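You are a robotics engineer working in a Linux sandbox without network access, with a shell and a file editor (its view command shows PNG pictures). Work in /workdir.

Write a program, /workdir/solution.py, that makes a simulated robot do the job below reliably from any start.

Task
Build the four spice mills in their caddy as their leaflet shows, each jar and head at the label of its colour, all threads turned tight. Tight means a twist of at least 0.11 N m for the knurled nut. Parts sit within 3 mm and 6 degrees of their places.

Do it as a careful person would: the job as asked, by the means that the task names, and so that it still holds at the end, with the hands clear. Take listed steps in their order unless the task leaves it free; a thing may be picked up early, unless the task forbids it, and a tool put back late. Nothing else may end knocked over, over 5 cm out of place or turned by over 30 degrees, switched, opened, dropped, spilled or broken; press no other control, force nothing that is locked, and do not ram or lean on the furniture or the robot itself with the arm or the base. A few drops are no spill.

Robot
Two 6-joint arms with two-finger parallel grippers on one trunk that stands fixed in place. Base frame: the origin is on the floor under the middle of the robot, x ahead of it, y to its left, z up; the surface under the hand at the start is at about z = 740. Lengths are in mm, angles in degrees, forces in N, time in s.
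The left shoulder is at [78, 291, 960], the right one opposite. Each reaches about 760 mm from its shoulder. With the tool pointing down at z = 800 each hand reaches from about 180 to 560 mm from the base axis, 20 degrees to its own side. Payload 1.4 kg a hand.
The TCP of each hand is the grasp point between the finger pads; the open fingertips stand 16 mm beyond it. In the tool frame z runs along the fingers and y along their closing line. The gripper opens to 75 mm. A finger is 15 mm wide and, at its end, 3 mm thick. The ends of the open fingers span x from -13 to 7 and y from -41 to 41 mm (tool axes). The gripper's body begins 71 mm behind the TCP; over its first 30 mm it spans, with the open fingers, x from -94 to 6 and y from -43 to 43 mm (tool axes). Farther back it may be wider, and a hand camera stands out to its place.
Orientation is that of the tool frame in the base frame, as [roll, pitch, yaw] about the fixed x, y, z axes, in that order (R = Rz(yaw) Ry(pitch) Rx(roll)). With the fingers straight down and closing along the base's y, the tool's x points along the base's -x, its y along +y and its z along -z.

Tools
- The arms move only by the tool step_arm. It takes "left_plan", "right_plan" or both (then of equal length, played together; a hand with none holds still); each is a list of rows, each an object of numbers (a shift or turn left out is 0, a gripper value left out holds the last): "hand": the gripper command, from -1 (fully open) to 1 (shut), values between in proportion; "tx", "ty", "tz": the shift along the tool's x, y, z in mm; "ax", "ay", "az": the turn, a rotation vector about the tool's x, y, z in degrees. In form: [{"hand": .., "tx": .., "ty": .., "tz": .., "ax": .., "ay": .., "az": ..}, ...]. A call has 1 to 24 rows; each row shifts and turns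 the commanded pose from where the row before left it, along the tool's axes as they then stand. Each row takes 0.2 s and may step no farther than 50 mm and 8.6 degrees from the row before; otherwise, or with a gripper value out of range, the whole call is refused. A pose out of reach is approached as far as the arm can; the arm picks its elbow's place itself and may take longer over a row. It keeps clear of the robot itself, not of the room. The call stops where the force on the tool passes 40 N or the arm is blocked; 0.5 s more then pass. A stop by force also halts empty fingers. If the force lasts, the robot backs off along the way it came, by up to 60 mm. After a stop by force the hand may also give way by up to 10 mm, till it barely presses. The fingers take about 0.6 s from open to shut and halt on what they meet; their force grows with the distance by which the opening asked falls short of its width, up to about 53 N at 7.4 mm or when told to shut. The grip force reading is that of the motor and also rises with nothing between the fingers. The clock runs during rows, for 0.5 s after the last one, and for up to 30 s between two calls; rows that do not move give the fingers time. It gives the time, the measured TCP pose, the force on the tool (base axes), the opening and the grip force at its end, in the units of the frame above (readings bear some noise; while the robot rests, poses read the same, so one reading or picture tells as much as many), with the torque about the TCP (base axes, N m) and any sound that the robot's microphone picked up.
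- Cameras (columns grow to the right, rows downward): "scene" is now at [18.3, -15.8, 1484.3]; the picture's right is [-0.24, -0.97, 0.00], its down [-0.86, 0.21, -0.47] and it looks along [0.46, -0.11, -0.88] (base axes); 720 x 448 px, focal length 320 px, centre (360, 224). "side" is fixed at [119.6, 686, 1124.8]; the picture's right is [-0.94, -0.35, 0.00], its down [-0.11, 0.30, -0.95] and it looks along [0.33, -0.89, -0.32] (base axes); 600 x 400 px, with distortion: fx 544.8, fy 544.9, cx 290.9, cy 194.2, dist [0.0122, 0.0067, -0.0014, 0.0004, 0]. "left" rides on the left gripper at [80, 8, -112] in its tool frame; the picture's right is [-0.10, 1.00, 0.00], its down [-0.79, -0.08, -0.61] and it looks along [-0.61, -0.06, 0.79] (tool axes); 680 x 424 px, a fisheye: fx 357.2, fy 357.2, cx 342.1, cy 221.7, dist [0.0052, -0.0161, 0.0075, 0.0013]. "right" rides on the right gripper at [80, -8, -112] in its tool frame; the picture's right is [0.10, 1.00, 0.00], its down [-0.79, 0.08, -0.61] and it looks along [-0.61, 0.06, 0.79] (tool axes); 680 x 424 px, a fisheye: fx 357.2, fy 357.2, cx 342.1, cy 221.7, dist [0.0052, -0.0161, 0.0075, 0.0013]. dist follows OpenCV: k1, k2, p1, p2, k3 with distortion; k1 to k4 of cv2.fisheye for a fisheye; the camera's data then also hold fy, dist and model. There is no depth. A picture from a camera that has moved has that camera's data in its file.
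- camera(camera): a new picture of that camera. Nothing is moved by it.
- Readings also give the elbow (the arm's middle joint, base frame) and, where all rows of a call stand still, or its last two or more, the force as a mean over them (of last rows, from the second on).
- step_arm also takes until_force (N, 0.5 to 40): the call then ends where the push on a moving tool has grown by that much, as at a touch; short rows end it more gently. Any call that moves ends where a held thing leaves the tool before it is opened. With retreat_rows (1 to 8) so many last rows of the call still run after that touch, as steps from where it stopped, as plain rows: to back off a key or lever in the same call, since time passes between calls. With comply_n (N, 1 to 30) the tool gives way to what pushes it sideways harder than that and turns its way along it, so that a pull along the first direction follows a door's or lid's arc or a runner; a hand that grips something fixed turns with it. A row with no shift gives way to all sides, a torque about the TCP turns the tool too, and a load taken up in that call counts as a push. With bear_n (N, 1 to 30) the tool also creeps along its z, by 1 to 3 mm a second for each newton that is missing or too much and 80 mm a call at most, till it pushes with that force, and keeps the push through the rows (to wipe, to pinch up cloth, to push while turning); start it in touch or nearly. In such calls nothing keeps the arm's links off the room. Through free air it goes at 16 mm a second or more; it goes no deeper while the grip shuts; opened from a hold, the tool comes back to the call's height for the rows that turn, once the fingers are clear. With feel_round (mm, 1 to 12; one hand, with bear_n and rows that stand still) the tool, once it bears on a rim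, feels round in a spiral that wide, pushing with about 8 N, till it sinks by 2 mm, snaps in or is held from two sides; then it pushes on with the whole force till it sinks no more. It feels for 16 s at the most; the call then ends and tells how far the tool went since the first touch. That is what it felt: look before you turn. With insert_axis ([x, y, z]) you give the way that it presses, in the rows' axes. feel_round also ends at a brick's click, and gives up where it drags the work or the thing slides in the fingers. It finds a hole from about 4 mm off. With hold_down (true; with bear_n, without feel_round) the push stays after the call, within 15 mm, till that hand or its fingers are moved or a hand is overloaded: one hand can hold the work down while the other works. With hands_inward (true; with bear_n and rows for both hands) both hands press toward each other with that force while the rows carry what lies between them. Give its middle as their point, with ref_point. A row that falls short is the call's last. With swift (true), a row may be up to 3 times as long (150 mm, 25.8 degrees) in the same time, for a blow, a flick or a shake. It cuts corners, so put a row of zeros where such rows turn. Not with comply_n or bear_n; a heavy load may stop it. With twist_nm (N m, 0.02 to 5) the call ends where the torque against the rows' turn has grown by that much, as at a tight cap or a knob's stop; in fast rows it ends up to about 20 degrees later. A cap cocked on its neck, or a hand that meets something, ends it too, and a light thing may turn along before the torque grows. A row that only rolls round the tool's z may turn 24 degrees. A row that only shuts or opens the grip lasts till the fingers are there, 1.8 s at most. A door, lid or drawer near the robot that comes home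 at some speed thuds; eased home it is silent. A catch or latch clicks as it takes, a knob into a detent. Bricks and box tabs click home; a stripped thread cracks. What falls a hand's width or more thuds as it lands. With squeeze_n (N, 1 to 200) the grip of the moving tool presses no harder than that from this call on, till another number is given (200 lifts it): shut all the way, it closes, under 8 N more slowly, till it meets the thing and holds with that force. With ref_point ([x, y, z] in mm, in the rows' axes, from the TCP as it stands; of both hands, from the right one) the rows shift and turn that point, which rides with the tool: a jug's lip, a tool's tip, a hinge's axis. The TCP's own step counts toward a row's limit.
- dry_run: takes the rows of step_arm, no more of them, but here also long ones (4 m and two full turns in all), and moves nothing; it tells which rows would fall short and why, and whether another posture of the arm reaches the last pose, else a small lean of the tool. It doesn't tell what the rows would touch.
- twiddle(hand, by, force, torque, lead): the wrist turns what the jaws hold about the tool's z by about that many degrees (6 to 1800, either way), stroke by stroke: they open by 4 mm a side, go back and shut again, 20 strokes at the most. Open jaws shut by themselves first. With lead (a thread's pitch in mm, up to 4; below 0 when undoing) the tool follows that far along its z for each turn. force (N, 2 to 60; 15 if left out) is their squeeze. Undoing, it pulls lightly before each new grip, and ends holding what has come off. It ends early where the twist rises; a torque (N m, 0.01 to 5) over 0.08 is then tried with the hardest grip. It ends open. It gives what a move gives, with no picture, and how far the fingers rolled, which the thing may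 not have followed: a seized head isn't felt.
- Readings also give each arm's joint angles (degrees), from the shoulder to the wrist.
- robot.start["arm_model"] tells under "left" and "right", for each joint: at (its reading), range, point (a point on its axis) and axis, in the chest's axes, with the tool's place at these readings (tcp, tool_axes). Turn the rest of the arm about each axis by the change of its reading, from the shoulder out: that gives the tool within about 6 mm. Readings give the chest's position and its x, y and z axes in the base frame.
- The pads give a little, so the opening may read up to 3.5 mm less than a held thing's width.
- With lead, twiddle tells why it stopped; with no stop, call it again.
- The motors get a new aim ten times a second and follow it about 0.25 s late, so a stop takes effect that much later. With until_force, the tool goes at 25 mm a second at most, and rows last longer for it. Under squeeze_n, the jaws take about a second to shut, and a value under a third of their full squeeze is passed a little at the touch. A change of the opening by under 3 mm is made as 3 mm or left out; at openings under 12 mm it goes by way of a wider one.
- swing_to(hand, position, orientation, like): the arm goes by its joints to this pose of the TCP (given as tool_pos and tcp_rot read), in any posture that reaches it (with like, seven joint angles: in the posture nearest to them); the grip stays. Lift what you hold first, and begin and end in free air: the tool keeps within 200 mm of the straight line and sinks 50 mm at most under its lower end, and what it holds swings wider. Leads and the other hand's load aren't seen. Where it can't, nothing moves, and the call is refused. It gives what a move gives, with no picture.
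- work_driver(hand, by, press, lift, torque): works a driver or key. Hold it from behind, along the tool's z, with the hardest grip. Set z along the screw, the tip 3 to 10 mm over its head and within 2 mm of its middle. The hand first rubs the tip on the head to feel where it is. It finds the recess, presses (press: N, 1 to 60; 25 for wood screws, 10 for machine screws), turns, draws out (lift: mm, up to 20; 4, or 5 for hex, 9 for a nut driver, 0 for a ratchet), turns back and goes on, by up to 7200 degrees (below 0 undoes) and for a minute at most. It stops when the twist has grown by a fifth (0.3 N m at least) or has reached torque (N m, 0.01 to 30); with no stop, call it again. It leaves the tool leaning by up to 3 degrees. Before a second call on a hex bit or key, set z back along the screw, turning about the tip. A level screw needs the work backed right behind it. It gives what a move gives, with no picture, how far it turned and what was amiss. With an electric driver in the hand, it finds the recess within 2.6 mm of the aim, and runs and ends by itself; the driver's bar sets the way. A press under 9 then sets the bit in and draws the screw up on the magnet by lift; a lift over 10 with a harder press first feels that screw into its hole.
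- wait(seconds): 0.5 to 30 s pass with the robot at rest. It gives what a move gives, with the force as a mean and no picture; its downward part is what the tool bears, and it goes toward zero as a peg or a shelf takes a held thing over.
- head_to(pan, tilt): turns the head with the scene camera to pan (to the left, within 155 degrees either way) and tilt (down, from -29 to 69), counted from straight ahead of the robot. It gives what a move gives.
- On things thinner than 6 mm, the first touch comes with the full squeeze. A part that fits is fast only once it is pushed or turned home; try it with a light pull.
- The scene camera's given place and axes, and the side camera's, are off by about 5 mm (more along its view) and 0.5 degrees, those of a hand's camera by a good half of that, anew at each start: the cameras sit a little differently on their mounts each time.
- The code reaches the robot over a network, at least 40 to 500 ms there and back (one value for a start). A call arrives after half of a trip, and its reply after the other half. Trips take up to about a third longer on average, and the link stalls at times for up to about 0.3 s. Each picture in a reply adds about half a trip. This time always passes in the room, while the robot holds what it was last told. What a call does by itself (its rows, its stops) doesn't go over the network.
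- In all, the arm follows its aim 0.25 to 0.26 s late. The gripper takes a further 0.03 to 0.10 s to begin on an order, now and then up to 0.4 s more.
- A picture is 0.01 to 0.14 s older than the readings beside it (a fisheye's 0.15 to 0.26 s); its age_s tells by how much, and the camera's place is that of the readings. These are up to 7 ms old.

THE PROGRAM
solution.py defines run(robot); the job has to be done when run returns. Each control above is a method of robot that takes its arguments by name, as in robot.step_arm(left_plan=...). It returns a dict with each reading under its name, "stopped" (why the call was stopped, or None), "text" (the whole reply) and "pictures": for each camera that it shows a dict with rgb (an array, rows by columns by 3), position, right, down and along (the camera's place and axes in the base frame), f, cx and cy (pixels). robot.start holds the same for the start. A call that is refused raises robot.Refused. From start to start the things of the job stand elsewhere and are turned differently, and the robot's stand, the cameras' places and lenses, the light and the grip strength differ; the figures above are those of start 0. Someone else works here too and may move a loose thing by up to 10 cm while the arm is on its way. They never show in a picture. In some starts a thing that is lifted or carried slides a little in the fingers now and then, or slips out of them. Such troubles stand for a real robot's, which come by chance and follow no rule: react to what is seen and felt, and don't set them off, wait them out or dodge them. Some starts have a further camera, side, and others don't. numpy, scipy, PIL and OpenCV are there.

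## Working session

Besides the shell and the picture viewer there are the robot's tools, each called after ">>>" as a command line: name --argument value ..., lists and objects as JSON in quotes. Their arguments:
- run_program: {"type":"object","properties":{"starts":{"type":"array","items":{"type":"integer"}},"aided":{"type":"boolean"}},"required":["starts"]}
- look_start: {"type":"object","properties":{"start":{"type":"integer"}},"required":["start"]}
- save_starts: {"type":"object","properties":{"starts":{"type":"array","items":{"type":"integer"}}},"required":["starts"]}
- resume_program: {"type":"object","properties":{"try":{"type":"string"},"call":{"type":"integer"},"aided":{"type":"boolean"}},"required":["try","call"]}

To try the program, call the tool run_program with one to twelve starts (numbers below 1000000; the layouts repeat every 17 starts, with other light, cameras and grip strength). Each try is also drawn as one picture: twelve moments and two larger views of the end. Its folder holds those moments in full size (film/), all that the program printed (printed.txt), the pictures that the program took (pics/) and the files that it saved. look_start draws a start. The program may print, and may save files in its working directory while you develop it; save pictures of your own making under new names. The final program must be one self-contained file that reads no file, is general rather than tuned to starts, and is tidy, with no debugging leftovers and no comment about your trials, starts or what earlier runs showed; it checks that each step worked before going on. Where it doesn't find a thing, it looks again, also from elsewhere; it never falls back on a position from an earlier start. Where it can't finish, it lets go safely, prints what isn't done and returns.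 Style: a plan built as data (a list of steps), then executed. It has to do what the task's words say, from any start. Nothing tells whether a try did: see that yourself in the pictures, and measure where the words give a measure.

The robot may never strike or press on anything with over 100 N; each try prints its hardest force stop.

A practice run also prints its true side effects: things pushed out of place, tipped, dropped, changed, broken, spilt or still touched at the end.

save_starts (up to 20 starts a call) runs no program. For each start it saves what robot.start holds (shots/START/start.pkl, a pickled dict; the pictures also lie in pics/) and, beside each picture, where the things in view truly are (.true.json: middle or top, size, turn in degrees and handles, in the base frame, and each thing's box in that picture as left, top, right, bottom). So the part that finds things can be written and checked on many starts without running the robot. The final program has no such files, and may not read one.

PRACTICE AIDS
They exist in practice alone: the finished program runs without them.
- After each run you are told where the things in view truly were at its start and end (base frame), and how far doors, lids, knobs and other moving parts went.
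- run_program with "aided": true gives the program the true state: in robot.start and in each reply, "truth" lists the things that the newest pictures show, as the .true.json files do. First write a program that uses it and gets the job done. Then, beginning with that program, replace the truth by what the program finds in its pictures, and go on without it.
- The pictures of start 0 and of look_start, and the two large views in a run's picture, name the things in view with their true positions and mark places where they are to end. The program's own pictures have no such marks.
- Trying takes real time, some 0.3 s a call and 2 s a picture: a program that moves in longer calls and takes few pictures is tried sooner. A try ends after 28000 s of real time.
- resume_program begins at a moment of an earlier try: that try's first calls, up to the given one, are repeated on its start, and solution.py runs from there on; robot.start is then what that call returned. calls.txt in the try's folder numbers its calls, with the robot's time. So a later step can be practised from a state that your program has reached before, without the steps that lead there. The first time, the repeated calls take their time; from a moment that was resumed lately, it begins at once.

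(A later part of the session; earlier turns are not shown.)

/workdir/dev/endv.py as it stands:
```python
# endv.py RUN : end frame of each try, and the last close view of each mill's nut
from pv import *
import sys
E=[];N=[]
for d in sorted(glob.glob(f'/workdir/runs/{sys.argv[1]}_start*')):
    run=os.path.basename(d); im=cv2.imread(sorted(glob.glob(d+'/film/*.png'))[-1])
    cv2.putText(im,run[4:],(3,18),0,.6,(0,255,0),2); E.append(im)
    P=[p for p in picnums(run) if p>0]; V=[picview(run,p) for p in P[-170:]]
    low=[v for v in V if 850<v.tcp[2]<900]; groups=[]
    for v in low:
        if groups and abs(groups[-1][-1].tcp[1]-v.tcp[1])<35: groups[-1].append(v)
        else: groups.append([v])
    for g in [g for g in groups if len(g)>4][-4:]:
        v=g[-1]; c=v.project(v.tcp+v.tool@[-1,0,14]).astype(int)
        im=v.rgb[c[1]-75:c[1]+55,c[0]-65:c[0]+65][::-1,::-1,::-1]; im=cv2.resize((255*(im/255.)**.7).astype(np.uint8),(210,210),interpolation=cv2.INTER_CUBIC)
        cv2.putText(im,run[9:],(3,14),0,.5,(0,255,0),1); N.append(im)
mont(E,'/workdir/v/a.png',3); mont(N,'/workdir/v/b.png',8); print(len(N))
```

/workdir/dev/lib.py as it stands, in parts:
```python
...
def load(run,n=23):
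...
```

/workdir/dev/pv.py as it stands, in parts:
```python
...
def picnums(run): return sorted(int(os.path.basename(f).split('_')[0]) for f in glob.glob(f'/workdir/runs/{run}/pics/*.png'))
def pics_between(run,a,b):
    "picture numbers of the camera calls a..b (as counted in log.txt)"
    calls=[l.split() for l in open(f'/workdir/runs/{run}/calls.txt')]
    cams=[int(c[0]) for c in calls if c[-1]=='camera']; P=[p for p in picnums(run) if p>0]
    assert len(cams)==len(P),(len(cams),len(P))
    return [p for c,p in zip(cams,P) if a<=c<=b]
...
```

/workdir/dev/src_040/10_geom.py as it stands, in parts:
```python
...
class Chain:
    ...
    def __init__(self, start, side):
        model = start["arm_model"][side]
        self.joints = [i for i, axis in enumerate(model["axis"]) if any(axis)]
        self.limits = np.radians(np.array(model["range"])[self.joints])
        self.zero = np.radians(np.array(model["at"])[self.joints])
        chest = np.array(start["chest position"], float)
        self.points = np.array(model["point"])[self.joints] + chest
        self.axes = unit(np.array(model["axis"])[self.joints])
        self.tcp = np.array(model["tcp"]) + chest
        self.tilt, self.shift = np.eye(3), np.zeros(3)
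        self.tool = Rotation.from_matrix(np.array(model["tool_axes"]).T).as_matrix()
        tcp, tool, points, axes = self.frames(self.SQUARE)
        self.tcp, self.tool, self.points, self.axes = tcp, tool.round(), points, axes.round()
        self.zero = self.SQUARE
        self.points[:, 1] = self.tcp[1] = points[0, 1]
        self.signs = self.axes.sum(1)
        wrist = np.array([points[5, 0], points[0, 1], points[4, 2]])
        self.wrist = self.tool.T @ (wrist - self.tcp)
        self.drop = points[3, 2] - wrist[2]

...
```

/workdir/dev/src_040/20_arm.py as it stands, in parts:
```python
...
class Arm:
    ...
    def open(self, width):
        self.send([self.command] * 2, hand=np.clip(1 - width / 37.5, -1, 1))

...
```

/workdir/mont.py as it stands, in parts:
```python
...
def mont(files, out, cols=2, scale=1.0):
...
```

>>> run_program --starts '[85,86,87,88,89,102,103,104,105,106]'

```text
start 85: the program ran to its end; ended at 2267 s after 1129 calls; force stops 0; side effects: none; picture: runs/041_start85/film.png
truly, at the start (base frame, mm): sea salt mill jar middle [302.0, 121.0, 800.0], turned 19.0 degrees; grinding ring middle [317.0, -74.0, 748.0], turned 53.0 degrees; grinding cone middle [381.0, 158.0, 753.0], turned 89.0 degrees; blue mill head middle [507.0, -449.0, 755.0], turned 173.0 degrees; pink salt mill jar middle [440.0, 61.0, 800.0], turned 29.0 degrees; grinding ring middle [293.0, -205.0, 748.0], turned 17.0 degrees; grinding cone middle [387.0, -94.0, 753.0], turned -2.0 degrees; red mill head middle [327.0, -434.0, 755.0], turned -162.0 degrees; pepper mill jar middle [486.0, 155.0, 800.0], turned 94.0 degrees; grinding ring middle [366.0, -200.0, 748.0], turned -107.0 degrees; grinding cone middle [383.0, -154.0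, 753.0], turned -85.0 degrees; black mill head middle [300.0, -509.0, 755.0], turned -161.0 degrees; dill seed mill jar middle [315.0, 30.0, 800.0], turned -5.0 degrees; grinding ring middle [351.0, -328.0, 748.0], turned 72.0 degrees; grinding cone middle [345.0, -263.0, 753.0], turned -92.0 degrees; green mill head middle [433.0, -404.0, 755.0], turned -177.0 degrees
truly, at the end (base frame, mm): sea salt mill jar middle [475.0, -60.0, 812.0], turned -2.0 degrees; grinding ring middle [475.0, -294.0, 845.0], turned 7.0 degrees; grinding cone middle [475.0, -60.0, 850.0], turned 66.0 degrees; blue mill head middle [475.0, -60.0, 850.0], turned -135.0 degrees; pink salt mill jar middle [475.0, -138.0, 812.0], turned -2.0 degrees; grinding ring middle [475.0, -216.0, 845.0], turned -17.0 degrees; grinding cone middle [475.0, -137.0, 850.0], turned -11.0 degrees; red mill head middle [476.0, -138.0, 850.0], turned -128.0 degrees; pepper mill jar middle [475.0, -216.0, 812.0], turned -2.0 degrees; grinding ring middle [475.0, -60.0, 845.0], turned -113.0 degrees; grinding cone middle [475.0, -294.0, 850.0], turned -100.0 degrees; black mill head middle [475.0, -216.0, 850.0], turned -56.0 degrees; dill seed mill jar middle [475.0, -294.0, 812.0], turned -92.0 degrees; grinding ring middle [475.0, -138.0, 845.0], turned 98.0 degrees; grinding cone middle [474.0, -216.0, 850.0], turned -91.0 degrees; green mill head middle [475.0, -294.0, 850.0], turned -161.0 degrees
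The green mill's nut is tight at 0.21 N m.
The blue mill's nut is tight at 0.22 N m.
The black mill's nut is tight at 0.25 N m.
The red mill's nut is tight at 0.17 N m.
All four mills are built and their nuts are tight.

start 86: the program ran to its end; ended at 2439 s after 1193 calls; force stops 0; side effects: none; picture: runs/041_start86/film.png
truly, at the start (base frame, mm): sea salt mill jar middle [361.0, 144.0, 800.0], turned 45.0 degrees; grinding ring middle [380.0, -309.0, 748.0], turned 94.0 degrees; grinding cone middle [295.0, -306.0, 753.0], turned -55.0 degrees; blue mill head middle [507.0, -446.0, 755.0], turned -69.0 degrees; pink salt mill jar middle [348.0, -35.0, 800.0], turned -69.0 degrees; grinding ring middle [518.0, 128.0, 748.0], turned -19.0 degrees; grinding cone middle [280.0, 99.0, 753.0], turned 15.0 degrees; red mill head middle [338.0, -367.0, 755.0], turned -84.0 degrees; pepper mill jar middle [590.0, 111.0, 800.0], turned -30.0 degrees; grinding ring middle [373.0, -256.0, 748.0], turned 7.0 degrees; grinding cone middle [469.0, 35.0, 753.0], turned -21.0 degrees; black mill head middle [354.0, -459.0, 755.0], turned 63.0 degrees; dill seed mill jar middle [338.0, 41.0, 800.0], turned -99.0 degrees; grinding ring middle [328.0, -144.0, 748.0], turned -121.0 degrees; grinding cone middle [274.0, -157.0, 753.0], turned -64.0 degrees; green mill head middle [434.0, -430.0, 755.0], turned -77.0 degrees
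truly, at the end (base frame, mm): sea salt mill jar middle [475.0, -60.0, 812.0], turned -2.0 degrees; grinding ring middle [475.0, -216.0, 845.0], turned 107.0 degrees; grinding cone middle [474.0, -216.0, 850.0], turned -23.0 degrees; blue mill head middle [474.0, -61.0, 850.0], turned -23.0 degrees; pink salt mill jar middle [475.0, -138.0, 812.0], turned -92.0 degrees; grinding ring middle [475.0, -60.0, 845.0], turned -52.0 degrees; grinding cone middle [475.0, -138.0, 850.0], turned 14.0 degrees; red mill head middle [475.0, -138.0, 850.0], turned -50.0 degrees; pepper mill jar middle [475.0, -216.0, 812.0], turned -92.0 degrees; grinding ring middle [475.0, -294.0, 845.0], turned -23.0 degrees; grinding cone middle [474.0, -60.0, 850.0], turned -52.0 degrees; black mill head middle [474.0, -216.0, 850.0], turned 110.0 degrees; dill seed mill jar middle [475.0, -294.0, 812.0], turned 178.0 degrees; grinding ring middle [475.0, -138.0, 845.0], turned -141.0 degrees; grinding cone middle [475.0, -294.0, 850.0], turned -155.0 degrees; green mill head middle [475.0, -294.0, 850.0], turned -59.0 degrees
mount: the cone is not where it was
mount: the right arm was stopped: stopped in row 6 (right hand): the held thing left the tool; the commanded pose is now the measured one
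The red mill's nut is tight at 0.29 N m.
The black mill's nut is tight at 0.20 N m.
The blue mill's nut is tight at 0.29 N m.
The green mill's nut is tight at 0.24 N m.
All four mills are built and their nuts are tight.

start 87: the program ran to its end; ended at 2672 s after 1243 calls; force stops 0; side effects: none; picture: runs/041_start87/film.png
truly, at the start (base frame, mm): sea salt mill jar middle [369.0, 230.0, 800.0], turned -165.0 degrees; grinding ring middle [497.0, 142.0, 748.0], turned -157.0 degrees; grinding cone middle [538.0, 33.0, 753.0], turned -177.0 degrees; blue mill head middle [450.0, -376.0, 755.0], turned 143.0 degrees; pink salt mill jar middle [412.0, 151.0, 800.0], turned 157.0 degrees; grinding ring middle [320.0, -44.0, 748.0], turned 82.0 degrees; grinding cone middle [314.0, 9.0, 753.0], turned -162.0 degrees; red mill head middle [345.0, -250.0, 755.0], turned -139.0 degrees; pepper mill jar middle [551.0, 221.0, 800.0], turned 40.0 degrees; grinding ring middle [278.0, 204.0, 748.0], turned 2.0 degrees; grinding cone middle [374.0, 73.0, 753.0], turned -110.0 degrees; black mill head middle [333.0, -391.0, 755.0], turned 69.0 degrees; dill seed mill jar middle [303.0, 73.0, 800.0], turned -88.0 degrees; grinding ring middle [385.0, -177.0, 748.0], turned -67.0 degrees; grinding cone middle [317.0, -176.0, 753.0], turned -4.0 degrees; green mill head middle [470.0, -295.0, 755.0], turned -81.0 degrees
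truly, at the end (base frame, mm): sea salt mill jar middle [475.0, 40.0, 812.0], turned 178.0 degrees; grinding ring middle [475.0, 40.0, 845.0], turned -166.0 degrees; grinding cone middle [475.0, -39.0, 850.0], turned 111.0 degrees; blue mill head middle [475.0, 40.0, 850.0], turned -166.0 degrees; pink salt mill jar middle [475.0, -38.0, 812.0], turned 88.0 degrees; grinding ring middle [474.0, -194.0, 845.0], turned 51.0 degrees; grinding cone middle [475.0, -116.0, 850.0], turned 168.0 degrees; red mill head middle [475.0, -38.0, 850.0], turned -103.0 degrees; pepper mill jar middle [475.0, -116.0, 812.0], turned -2.0 degrees; grinding ring middle [475.0, -116.0, 845.0], turned -89.0 degrees; grinding cone middle [474.0, 40.0, 850.0], turned -99.0 degrees; black mill head middle [474.0, -116.0, 850.0], turned 105.0 degrees; dill seed mill jar middle [475.0, -194.0, 812.0], turned 178.0 degrees; grinding ring middle [475.0, -38.0, 845.0], turned -56.0 degrees; grinding cone middle [475.0, -195.0, 850.0], turned -18.0 degrees; green mill head middle [475.0, -194.0, 850.0], turned -73.0 degrees
The black mill's nut is tight at 0.19 N m.
The green mill's nut is tight at 0.23 N m.
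The blue mill's nut is tight at 0.44 N m.
The red mill's nut is tight at 0.24 N m.
All four mills are built and their nuts are tight.

start 88: the program ran to its end; ended at 2847 s after 1540 calls; force stops 0; side effects: none; picture: runs/041_start88/film.png
truly, at the start (base frame, mm): sea salt mill jar middle [422.0, 143.0, 800.0], turned 80.0 degrees; grinding ring middle [620.0, 40.0, 748.0], turned -88.0 degrees; grinding cone middle [408.0, -339.0, 753.0], turned 151.0 degrees; blue mill head middle [715.0, -457.0, 755.0], turned -18.0 degrees; pink salt mill jar middle [537.0, 77.0, 800.0], turned 5.0 degrees; grinding ring middle [687.0, 133.0, 748.0], turned 143.0 degrees; grinding cone middle [372.0, 54.0, 753.0], turned 146.0 degrees; red mill head middle [432.0, -410.0, 755.0], turned 168.0 degrees; pepper mill jar middle [579.0, 164.0, 800.0], turned -89.0 degrees; grinding ring middle [413.0, -262.0, 748.0], turned 3.0 degrees; grinding cone middle [453.0, -345.0, 753.0], turned -119.0 degrees; black mill head middle [393.0, -509.0, 755.0], turned 12.0 degrees; dill seed mill jar middle [434.0, 60.0, 800.0], turned -81.0 degrees; grinding ring middle [626.0, -413.0, 748.0], turned -48.0 degrees; grinding cone middle [415.0, -21.0, 753.0], turned 178.0 degrees; green mill head middle [521.0, -400.0, 755.0], turned -157.0 degrees
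truly, at the end (base frame, mm): sea salt mill jar middle [575.0, -60.0, 812.0], turned -2.0 degrees; grinding ring middle [575.0, -294.0, 845.0], turned -144.0 degrees; grinding cone middle [575.0, -215.0, 850.0], turned 166.0 degrees; blue mill head middle [575.0, -60.0, 850.0], turned 77.0 degrees; pink salt mill jar middle [575.0, -138.0, 812.0], turned -92.0 degrees; grinding ring middle [576.0, -60.0, 845.0], turned 112.0 degrees; grinding cone middle [575.0, -294.0, 850.0], turned 103.0 degrees; red mill head middle [575.0, -137.0, 850.0], turned -104.0 degrees; pepper mill jar middle [575.0, -216.0, 812.0], turned 178.0 degrees; grinding ring middle [575.0, -216.0, 845.0], turned 25.0 degrees; grinding cone middle [576.0, -138.0, 850.0], turned -103.0 degrees; black mill head middle [575.0, -216.0, 850.0], turned 132.0 degrees; dill seed mill jar middle [575.0, -294.0, 812.0], turned -92.0 degrees; grinding ring middle [575.0, -138.0, 845.0], turned -25.0 degrees; grinding cone middle [575.0, -60.0, 850.0], turned 162.0 degrees; green mill head middle [575.0, -294.0, 850.0], turned -135.0 degrees
The green mill's nut is tight at 0.42 N m.
tighten: the fingers did not get hold of the nut
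tighten: the right arm was stopped: stopped in row 4 (right hand): the held thing left the tool; the commanded pose is now the measured one
The black mill's nut is tight at 0.17 N m.
The red mill's nut is tight at 0.40 N m.
The blue mill's nut is tight at 0.37 N m.
All four mills are built and their nuts are tight.

start 89: the program ran to its end; ended at 2531 s after 1211 calls; force stops 0; side effects: none; picture: runs/041_start89/film.png
truly, at the start (base frame, mm): sea salt mill jar middle [316.0, 284.0, 800.0], turned -82.0 degrees; grinding ring middle [385.0, 291.0, 748.0], turned -137.0 degrees; grinding cone middle [248.0, 294.0, 753.0], turned -148.0 degrees; blue mill head middle [478.0, -317.0, 755.0], turned 157.0 degrees; pink salt mill jar middle [436.0, 175.0, 800.0], turned -95.0 degrees; grinding ring middle [268.0, -96.0, 748.0], turned -115.0 degrees; grinding cone middle [236.0, 245.0, 753.0], turned 98.0 degrees; red mill head middle [307.0, -225.0, 755.0], turned -88.0 degrees; pepper mill jar middle [519.0, 289.0, 800.0], turned -60.0 degrees; grinding ring middle [288.0, -14.0, 748.0], turned 128.0 degrees; grinding cone middle [317.0, 93.0, 753.0], turned -103.0 degrees; black mill head middle [285.0, -323.0, 755.0], turned 49.0 degrees; dill seed mill jar middle [297.0, 195.0, 800.0], turned -72.0 degrees; grinding ring middle [338.0, -105.0, 748.0], turned -84.0 degrees; grinding cone middle [335.0, -158.0, 753.0], turned 166.0 degrees; green mill head middle [390.0, -293.0, 755.0], turned -109.0 degrees
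truly, at the end (base frame, mm): sea salt mill jar middle [425.0, 90.0, 812.0], turned -92.0 degrees; grinding ring middle [425.0, 12.0, 845.0], turned -174.0 degrees; grinding cone middle [424.0, 90.0, 850.0], turned -111.0 degrees; blue mill head middle [425.0, 90.0, 850.0], turned -160.0 degrees; pink salt mill jar middle [425.0, 12.0, 812.0], turned -92.0 degrees; grinding ring middle [425.0, -144.0, 845.0], turned -157.0 degrees; grinding cone middle [424.0, 12.0, 850.0], turned 128.0 degrees; red mill head middle [425.0, 12.0, 850.0], turned -76.0 degrees; pepper mill jar middle [425.0, -66.0, 812.0], turned -2.0 degrees; grinding ring middle [425.0, -67.0, 845.0], turned 101.0 degrees; grinding cone middle [425.0, -66.0, 850.0], turned -122.0 degrees; black mill head middle [425.0, -66.0, 850.0], turned 123.0 degrees; dill seed mill jar middle [425.0, -144.0, 812.0], turned 178.0 degrees; grinding ring middle [424.0, 90.0, 845.0], turned -88.0 degrees; grinding cone middle [424.0, -144.0, 850.0], turned 119.0 degrees; green mill head middle [425.0, -144.0, 850.0], turned -89.0 degrees
mount: the cone is not where it was
The blue mill's nut is tight at 0.29 N m.
The red mill's nut is tight at 0.23 N m.
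The black mill's nut is tight at 0.24 N m.
The green mill's nut is tight at 0.25 N m.
All four mills are built and their nuts are tight.

start 102: the program ran to its end; ended at 2483 s after 1267 calls; force stops 0; side effects: none; picture: runs/041_start102/film.png
truly, at the start (base frame, mm): sea salt mill jar middle [302.0, 121.0, 800.0], turned 19.0 degrees; grinding ring middle [317.0, -74.0, 748.0], turned 53.0 degrees; grinding cone middle [381.0, 158.0, 753.0], turned 89.0 degrees; blue mill head middle [507.0, -450.0, 755.0], turned 173.0 degrees; pink salt mill jar middle [440.0, 61.0, 800.0], turned 29.0 degrees; grinding ring middle [293.0, -205.0, 748.0], turned 17.0 degrees; grinding cone middle [387.0, -94.0, 753.0], turned -2.0 degrees; red mill head middle [327.0, -434.0, 755.0], turned -162.0 degrees; pepper mill jar middle [486.0, 155.0, 800.0], turned 94.0 degrees; grinding ring middle [366.0, -200.0, 748.0], turned -107.0 degrees; grinding cone middle [383.0, -154.0, 753.0], turned -85.0 degrees; black mill head middle [300.0, -509.0, 755.0], turned -161.0 degrees; dill seed mill jar middle [315.0, 30.0, 800.0], turned -5.0 degrees; grinding ring middle [351.0, -328.0, 748.0], turned 72.0 degrees; grinding cone middle [344.0, -263.0, 753.0], turned -92.0 degrees; green mill head middle [433.0, -405.0, 755.0], turned -177.0 degrees
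truly, at the end (base frame, mm): sea salt mill jar middle [475.0, -60.0, 812.0], turned -2.0 degrees; grinding ring middle [475.0, -216.0, 845.0], turned -6.0 degrees; grinding cone middle [475.0, -60.0, 850.0], turned 58.0 degrees; blue mill head middle [475.0, -60.0, 850.0], turned -133.0 degrees; pink salt mill jar middle [475.0, -138.0, 812.0], turned -2.0 degrees; grinding ring middle [474.0, -60.0, 845.0], turned 3.0 degrees; grinding cone middle [475.0, -294.0, 850.0], turned -35.0 degrees; red mill head middle [475.0, -138.0, 850.0], turned -111.0 degrees; pepper mill jar middle [475.0, -216.0, 812.0], turned -2.0 degrees; grinding ring middle [475.0, -138.0, 845.0], turned -126.0 degrees; grinding cone middle [475.0, -138.0, 850.0], turned -90.0 degrees; black mill head middle [475.0, -216.0, 850.0], turned -57.0 degrees; dill seed mill jar middle [475.0, -294.0, 812.0], turned -92.0 degrees; grinding ring middle [475.0, -294.0, 845.0], turned 81.0 degrees; grinding cone middle [475.0, -216.0, 850.0], turned -79.0 degrees; green mill head middle [475.0, -294.0, 850.0], turned -160.0 degrees
mount: the cone is not where it was
mount: the cone does not sit right
The green mill's nut is tight at 0.27 N m.
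The blue mill's nut is tight at 0.21 N m.
mount: the fingers did not get hold of the nut
The black mill's nut is tight at 0.20 N m.
The red mill's nut is tight at 0.21 N m.
All four mills are built and their nuts are tight.

start 103: the program ran to its end; ended at 2369 s after 1225 calls; force stops 0; side effects: none; picture: runs/041_start103/film.png
truly, at the start (base frame, mm): sea salt mill jar middle [361.0, 144.0, 800.0], turned 45.0 degrees; grinding ring middle [380.0, -309.0, 748.0], turned 94.0 degrees; grinding cone middle [295.0, -306.0, 753.0], turned -55.0 degrees; blue mill head middle [507.0, -446.0, 755.0], turned -69.0 degrees; pink salt mill jar middle [348.0, -35.0, 800.0], turned -69.0 degrees; grinding ring middle [518.0, 128.0, 748.0], turned -19.0 degrees; grinding cone middle [280.0, 99.0, 753.0], turned 15.0 degrees; red mill head middle [338.0, -367.0, 755.0], turned -84.0 degrees; pepper mill jar middle [590.0, 111.0, 800.0], turned -30.0 degrees; grinding ring middle [373.0, -256.0, 748.0], turned 7.0 degrees; grinding cone middle [469.0, 35.0, 753.0], turned -21.0 degrees; black mill head middle [354.0, -459.0, 755.0], turned 63.0 degrees; dill seed mill jar middle [338.0, 41.0, 800.0], turned -99.0 degrees; grinding ring middle [328.0, -144.0, 748.0], turned -121.0 degrees; grinding cone middle [274.0, -157.0, 753.0], turned -64.0 degrees; green mill head middle [434.0, -430.0, 755.0], turned -77.0 degrees
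truly, at the end (base frame, mm): sea salt mill jar middle [475.0, -60.0, 812.0], turned -2.0 degrees; grinding ring middle [475.0, -138.0, 845.0], turned 120.0 degrees; grinding cone middle [475.0, -216.0, 850.0], turned -14.0 degrees; blue mill head middle [475.0, -60.0, 850.0], turned -23.0 degrees; pink salt mill jar middle [475.0, -138.0, 812.0], turned -92.0 degrees; grinding ring middle [475.0, -60.0, 845.0], turned -36.0 degrees; grinding cone middle [474.0, -294.0, 850.0], turned -40.0 degrees; red mill head middle [475.0, -138.0, 850.0], turned -36.0 degrees; pepper mill jar middle [475.0, -216.0, 812.0], turned -92.0 degrees; grinding ring middle [475.0, -294.0, 845.0], turned -40.0 degrees; grinding cone middle [475.0, -60.0, 850.0], turned -31.0 degrees; black mill head middle [475.0, -216.0, 850.0], turned 108.0 degrees; dill seed mill jar middle [475.0, -294.0, 812.0], turned 178.0 degrees; grinding ring middle [475.0, -216.0, 845.0], turned -139.0 degrees; grinding cone middle [475.0, -138.0, 850.0], turned -95.0 degrees; green mill head middle [475.0, -294.0, 850.0], turned -56.0 degrees
mount: the cone does not sit right
The red mill's nut is tight at 0.26 N m.
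The black mill's nut is tight at 0.23 N m.
The blue mill's nut is tight at 0.25 N m.
The green mill's nut is tight at 0.21 N m.
All four mills are built and their nuts are tight.

start 104: the program ran to its end; ended at 2437 s after 1272 calls; force stops 0; side effects: none; picture: runs/041_start104/film.png
truly, at the start (base frame, mm): sea salt mill jar middle [369.0, 230.0, 800.0], turned -165.0 degrees; grinding ring middle [497.0, 142.0, 748.0], turned -157.0 degrees; grinding cone middle [538.0, 33.0, 753.0], turned -177.0 degrees; blue mill head middle [450.0, -376.0, 755.0], turned 143.0 degrees; pink salt mill jar middle [412.0, 151.0, 800.0], turned 157.0 degrees; grinding ring middle [320.0, -44.0, 748.0], turned 82.0 degrees; grinding cone middle [314.0, 9.0, 753.0], turned -162.0 degrees; red mill head middle [345.0, -250.0, 755.0], turned -139.0 degrees; pepper mill jar middle [551.0, 221.0, 800.0], turned 40.0 degrees; grinding ring middle [278.0, 204.0, 748.0], turned 2.0 degrees; grinding cone middle [374.0, 73.0, 753.0], turned -110.0 degrees; black mill head middle [333.0, -391.0, 755.0], turned 69.0 degrees; dill seed mill jar middle [303.0, 73.0, 800.0], turned -88.0 degrees; grinding ring middle [385.0, -177.0, 748.0], turned -67.0 degrees; grinding cone middle [317.0, -176.0, 753.0], turned -4.0 degrees; green mill head middle [470.0, -295.0, 755.0], turned -81.0 degrees
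truly, at the end (base frame, mm): sea salt mill jar middle [475.0, 40.0, 812.0], turned 178.0 degrees; grinding ring middle [475.0, 40.0, 845.0], turned -170.0 degrees; grinding cone middle [475.0, -116.0, 850.0], turned 95.0 degrees; blue mill head middle [475.0, 39.0, 850.0], turned -162.0 degrees; pink salt mill jar middle [475.0, -38.0, 812.0], turned 178.0 degrees; grinding ring middle [474.0, -194.0, 845.0], turned 51.0 degrees; grinding cone middle [475.0, 40.0, 850.0], turned -147.0 degrees; red mill head middle [475.0, -39.0, 850.0], turned -115.0 degrees; pepper mill jar middle [475.0, -116.0, 812.0], turned -2.0 degrees; grinding ring middle [475.0, -38.0, 845.0], turned -23.0 degrees; grinding cone middle [475.0, -39.0, 850.0], turned -139.0 degrees; black mill head middle [474.0, -116.0, 850.0], turned 102.0 degrees; dill seed mill jar middle [475.0, -194.0, 812.0], turned 178.0 degrees; grinding ring middle [475.0, -116.0, 845.0], turned -48.0 degrees; grinding cone middle [475.0, -195.0, 850.0], turned -12.0 degrees; green mill head middle [474.0, -194.0, 850.0], turned -67.0 degrees
mount: the cone is not where it was
The black mill's nut is tight at 0.21 N m.
The green mill's nut is tight at 0.27 N m.
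The red mill's nut is tight at 0.25 N m.
The blue mill's nut is tight at 0.36 N m.
All four mills are built and their nuts are tight.

start 105: the program ran to its end; ended at 3178 s after 1523 calls; force stops 0; side effects: none; picture: runs/041_start105/film.png
truly, at the start (base frame, mm): sea salt mill jar middle [422.0, 143.0, 800.0], turned 80.0 degrees; grinding ring middle [620.0, 40.0, 748.0], turned -88.0 degrees; grinding cone middle [408.0, -339.0, 753.0], turned 151.0 degrees; blue mill head middle [715.0, -456.0, 755.0], turned -18.0 degrees; pink salt mill jar middle [537.0, 77.0, 800.0], turned 5.0 degrees; grinding ring middle [687.0, 133.0, 748.0], turned 143.0 degrees; grinding cone middle [372.0, 54.0, 753.0], turned 146.0 degrees; red mill head middle [432.0, -410.0, 755.0], turned 169.0 degrees; pepper mill jar middle [579.0, 164.0, 800.0], turned -89.0 degrees; grinding ring middle [413.0, -261.0, 748.0], turned 3.0 degrees; grinding cone middle [453.0, -345.0, 753.0], turned -119.0 degrees; black mill head middle [393.0, -509.0, 755.0], turned 12.0 degrees; dill seed mill jar middle [434.0, 61.0, 800.0], turned -81.0 degrees; grinding ring middle [626.0, -413.0, 748.0], turned -48.0 degrees; grinding cone middle [416.0, -21.0, 753.0], turned 178.0 degrees; green mill head middle [521.0, -400.0, 755.0], turned -157.0 degrees
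truly, at the end (base frame, mm): sea salt mill jar middle [575.0, -60.0, 812.0], turned -2.0 degrees; grinding ring middle [575.0, -60.0, 845.0], turned -103.0 degrees; grinding cone middle [574.0, -293.0, 850.0], turned -157.0 degrees; blue mill head middle [575.0, -60.0, 850.0], turned 37.0 degrees; pink salt mill jar middle [575.0, -138.0, 812.0], turned -92.0 degrees; grinding ring middle [575.0, -294.0, 845.0], turned 82.0 degrees; grinding cone middle [575.0, -216.0, 850.0], turned 110.0 degrees; red mill head middle [575.0, -138.0, 850.0], turned -83.0 degrees; pepper mill jar middle [575.0, -216.0, 812.0], turned 178.0 degrees; grinding ring middle [575.0, -215.0, 845.0], turned -10.0 degrees; grinding cone middle [575.0, -138.0, 850.0], turned -97.0 degrees; black mill head middle [575.0, -216.0, 850.0], turned 123.0 degrees; dill seed mill jar middle [575.0, -294.0, 812.0], turned -92.0 degrees; grinding ring middle [575.0, -138.0, 845.0], turned -28.0 degrees; grinding cone middle [575.0, -60.0, 850.0], turned 169.0 degrees; green mill head middle [574.0, -294.0, 850.0], turned -130.0 degrees
mount: the blue ring does not go in
The green mill's nut is tight at 0.25 N m.
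The black mill's nut is tight at 0.29 N m.
The red mill's nut is tight at 0.38 N m.
The blue mill's nut is tight at 0.22 N m.
All four mills are built and their nuts are tight.

start 106: the program ran to its end; ended at 2586 s after 1249 calls; force stops 0; side effects: none; picture: runs/041_start106/film.png
truly, at the start (base frame, mm): sea salt mill jar middle [316.0, 285.0, 800.0], turned -82.0 degrees; grinding ring middle [385.0, 291.0, 748.0], turned -137.0 degrees; grinding cone middle [248.0, 294.0, 753.0], turned -148.0 degrees; blue mill head middle [478.0, -317.0, 755.0], turned 157.0 degrees; pink salt mill jar middle [436.0, 175.0, 800.0], turned -95.0 degrees; grinding ring middle [268.0, -96.0, 748.0], turned -115.0 degrees; grinding cone middle [236.0, 245.0, 753.0], turned 98.0 degrees; red mill head middle [307.0, -225.0, 755.0], turned -88.0 degrees; pepper mill jar middle [519.0, 289.0, 800.0], turned -60.0 degrees; grinding ring middle [288.0, -14.0, 748.0], turned 128.0 degrees; grinding cone middle [317.0, 93.0, 753.0], turned -103.0 degrees; black mill head middle [286.0, -322.0, 755.0], turned 49.0 degrees; dill seed mill jar middle [297.0, 195.0, 800.0], turned -72.0 degrees; grinding ring middle [338.0, -105.0, 748.0], turned -84.0 degrees; grinding cone middle [335.0, -158.0, 753.0], turned 166.0 degrees; green mill head middle [390.0, -293.0, 755.0], turned -109.0 degrees
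truly, at the end (base frame, mm): sea salt mill jar middle [425.0, 90.0, 812.0], turned -92.0 degrees; grinding ring middle [425.0, 12.0, 845.0], turned 165.0 degrees; grinding cone middle [425.0, 90.0, 850.0], turned -109.0 degrees; blue mill head middle [426.0, 90.0, 850.0], turned -156.0 degrees; pink salt mill jar middle [425.0, 12.0, 812.0], turned -92.0 degrees; grinding ring middle [425.0, 90.0, 845.0], turned -89.0 degrees; grinding cone middle [425.0, 12.0, 850.0], turned 134.0 degrees; red mill head middle [424.0, 12.0, 850.0], turned -75.0 degrees; pepper mill jar middle [425.0, -66.0, 812.0], turned -2.0 degrees; grinding ring middle [425.0, -144.0, 845.0], turned 94.0 degrees; grinding cone middle [425.0, -144.0, 850.0], turned -176.0 degrees; black mill head middle [425.0, -66.0, 850.0], turned 113.0 degrees; dill seed mill jar middle [425.0, -144.0, 812.0], turned 178.0 degrees; grinding ring middle [425.0, -65.0, 845.0], turned -81.0 degrees; grinding cone middle [425.0, -65.0, 850.0], turned 135.0 degrees; green mill head middle [425.0, -144.0, 850.0], turned -89.0 degrees
mount: the left arm was stopped: stopped in row 7 (left hand): the held thing left the tool; the commanded pose is now the measured one
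mount: the cone is not where it was
The blue mill's nut is tight at 0.21 N m.
The red mill's nut is tight at 0.23 N m.
mount: the right arm was stopped: stopped in row 11 (right hand): the held thing left the tool; the commanded pose is now the measured one
The black mill's nut is tight at 0.26 N m.
The green mill's nut is tight at 0.20 N m.
All four mills are built and their nuts are tight.
```

```bash
cd /workdir; cmp solution.py dev/final_040.py && echo "solution.py = final_040"; cat runs/04[01]_start*/printed.txt | grep -v "is tight\|All four" | sed 's/in row [0-9]*//; s/the \(left\|right\) arm was stopped: stopped  (.* hand)://; s/; the commanded.*//' | sort | uniq -c; cat runs/04[01]_start*/printed.txt | grep -o "tight at [0-9.]*" | awk '{print $3}' | sort -n | sed -n '1p;$p;$='; cd dev; python endv.py 041; python - <<'EOF'
import cv2,numpy as np
a=cv2.imread('/workdir/v/a.png'); b=cv2.imread('/workdir/v/b.png')
a=cv2.resize(a,None,fx=1300/a.shape[1],fy=1300/a.shape[1],interpolation=cv2.INTER_AREA); b=cv2.resize(b,None,fx=1300/b.shape[1],fy=1300/b.shape[1],interpolation=cv2.INTER_AREA)
cv2.imwrite('/workdir/v/c.png',np.vstack([a,b]))
EOF
```

```text
solution.py = final_040
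      9 mount:  the held thing left the tool
      1 mount: the black head is not where it was
      1 mount: the blue ring does not go in
      2 mount: the cone does not sit right
      5 mount: the cone is not where it was
      1 mount: the fingers did not get hold of the nut
      1 mount: the fingers do not get down to the ring
      1 mount: the nut is not where it was
      6 tighten:  the held thing left the tool
      3 tighten: the fingers did not get hold of the nut
0.17
0.44
88
40
```

View /workdir/v/c.png

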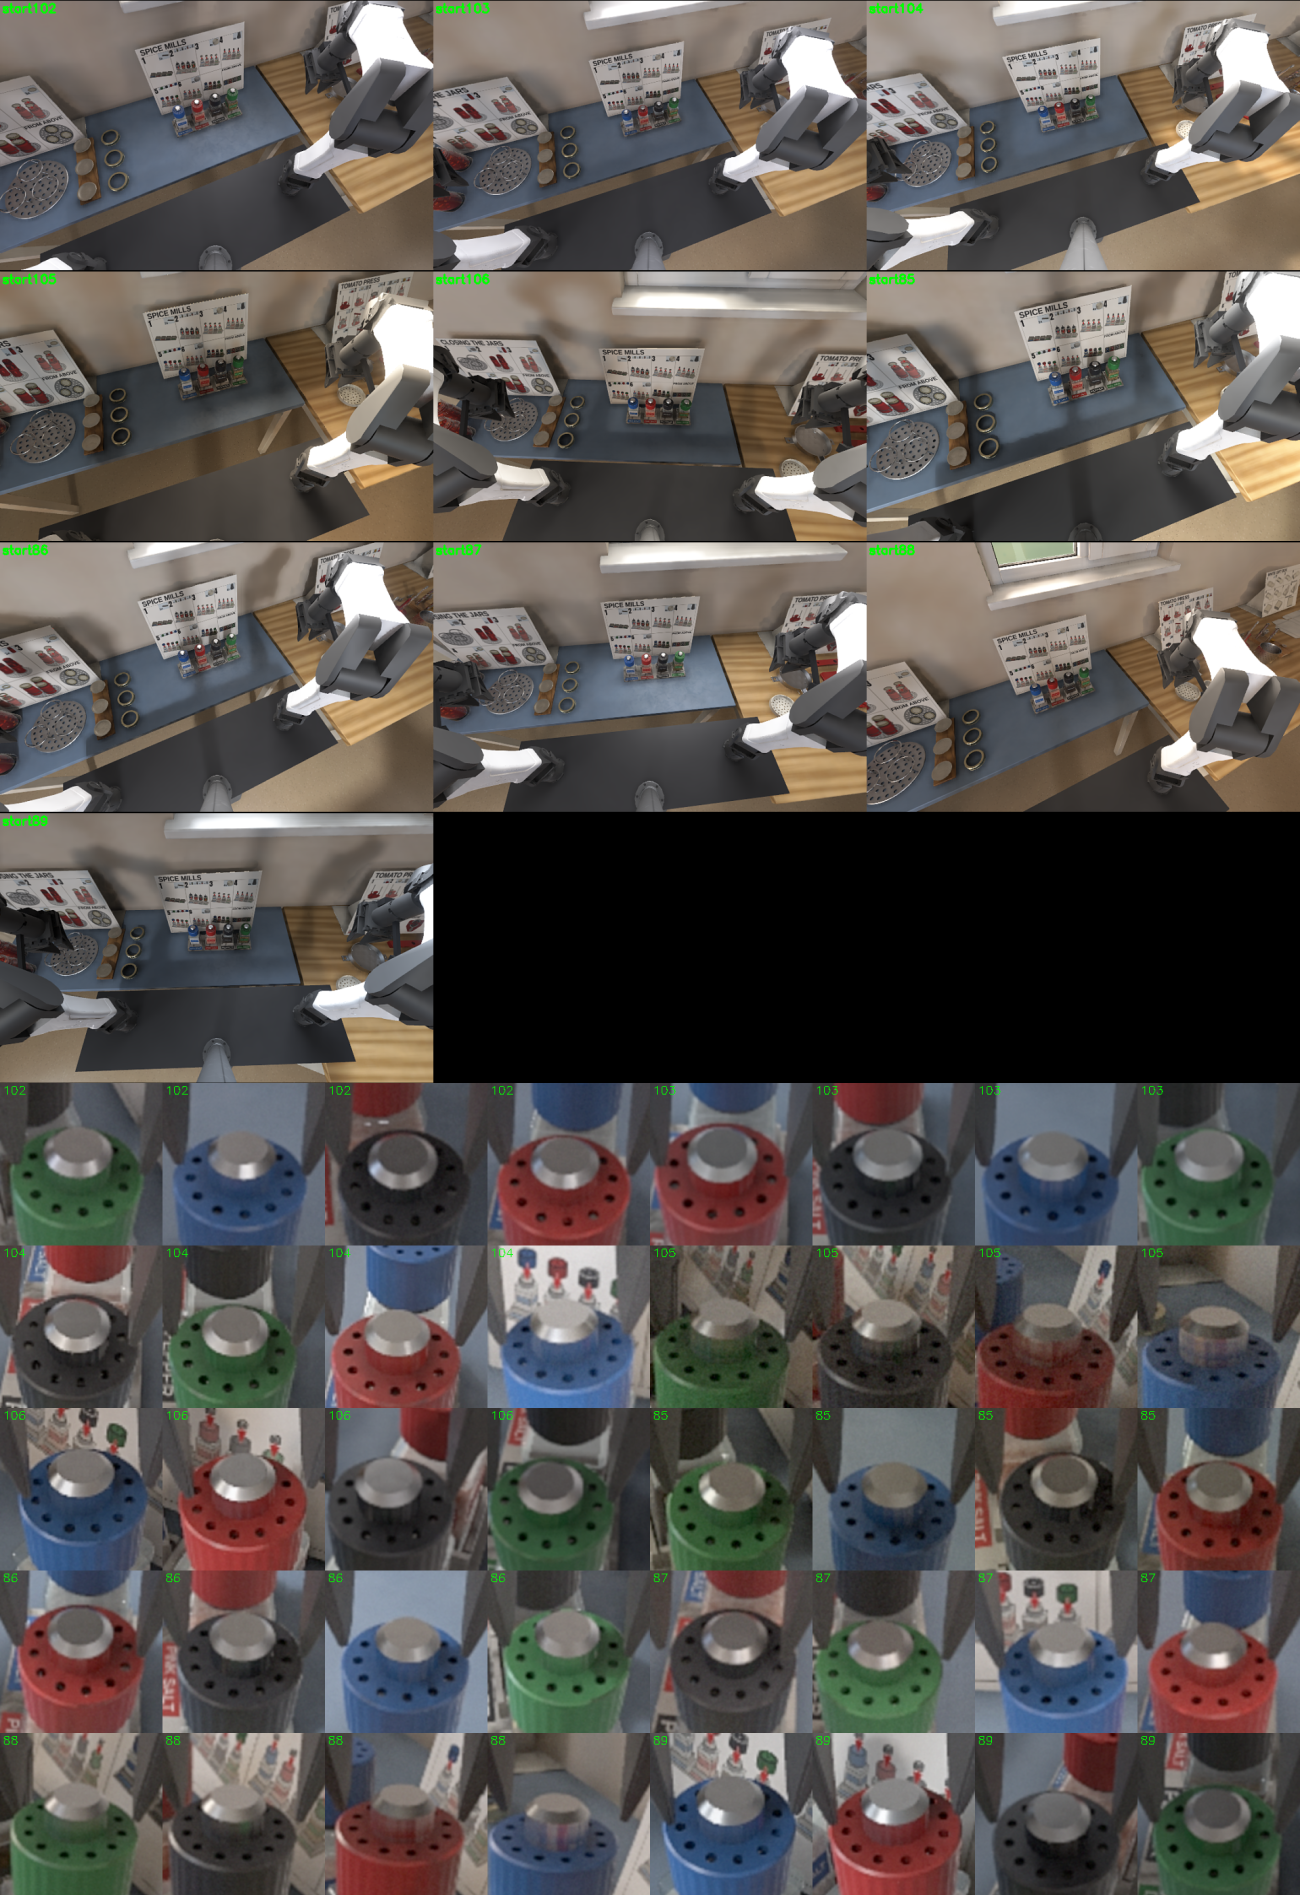

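```bash
cd /workdir/dev; cat > e_.py <<'EOF'
from pv import *
I=[]
for s in (86,89,102,104,106):
    run=f'041_start{s}'; C=[l.split() for l in open(f'/workdir/runs/{run}/calls.txt')]
    cams=[int(c[0]) for c in C if c[-1]=='camera']; P=[p for p in picnums(run) if p>0]
    D=[json.load(open(glob.glob(f'/workdir/runs/{run}/pics/{p:03d}_*.json')[0])) for p in P]
    pos=np.array([d['position'] for d in D]); al=np.array([d['along'] for d in D])
    aim=pos+al*((740-pos[:,2])/al[:,2])[:,None]
    k=45
    while k<len(P)-6:
        step=np.linalg.norm(np.diff(pos[k:k+5],axis=0),axis=1)
        if cams[k]>100 and (step>55).all() and np.ptp(aim[k:k+4,:2],axis=0).max()<190 and cams[k+4]-cams[k]<16:
            print(s,'search at call',cams[k],'round',aim[k:k+4].mean(0).round())
            for j in (k-1,k+4):
                im=cv2.imread(glob.glob(f'/workdir/runs/{run}/pics/{P[j]:03d}_*.png')[0])[::-1,::-1][60:340,190:490].copy()
                im=(255*(im/255.)**.7).astype(np.uint8); cv2.putText(im,f'{s} call {cams[j]}',(3,16),0,.55,(0,255,0),2); I.append(im)
            k+=8
        k+=1
mont(I[:20],'/workdir/v/a.png',4)
EOF
python e_.py
```

```text
86 search at call 576 round [ 492. -584.  740.]
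89 search at call 316 round [351. 285. 740.]
102 search at call 376 round [551. -72. 740.]
104 search at call 422 round [325. 187. 740.]
106 search at call 356 round [372. 303. 740.]
```

View /workdir/v/a.png

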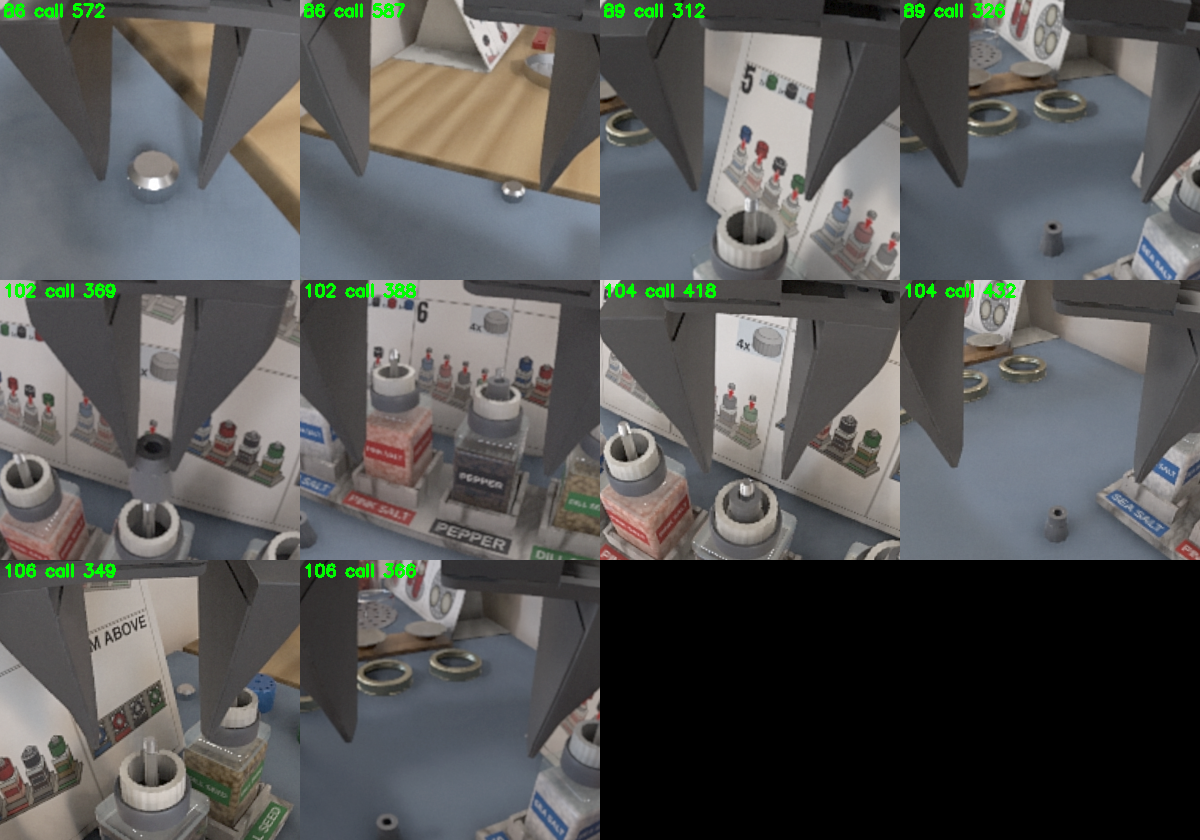

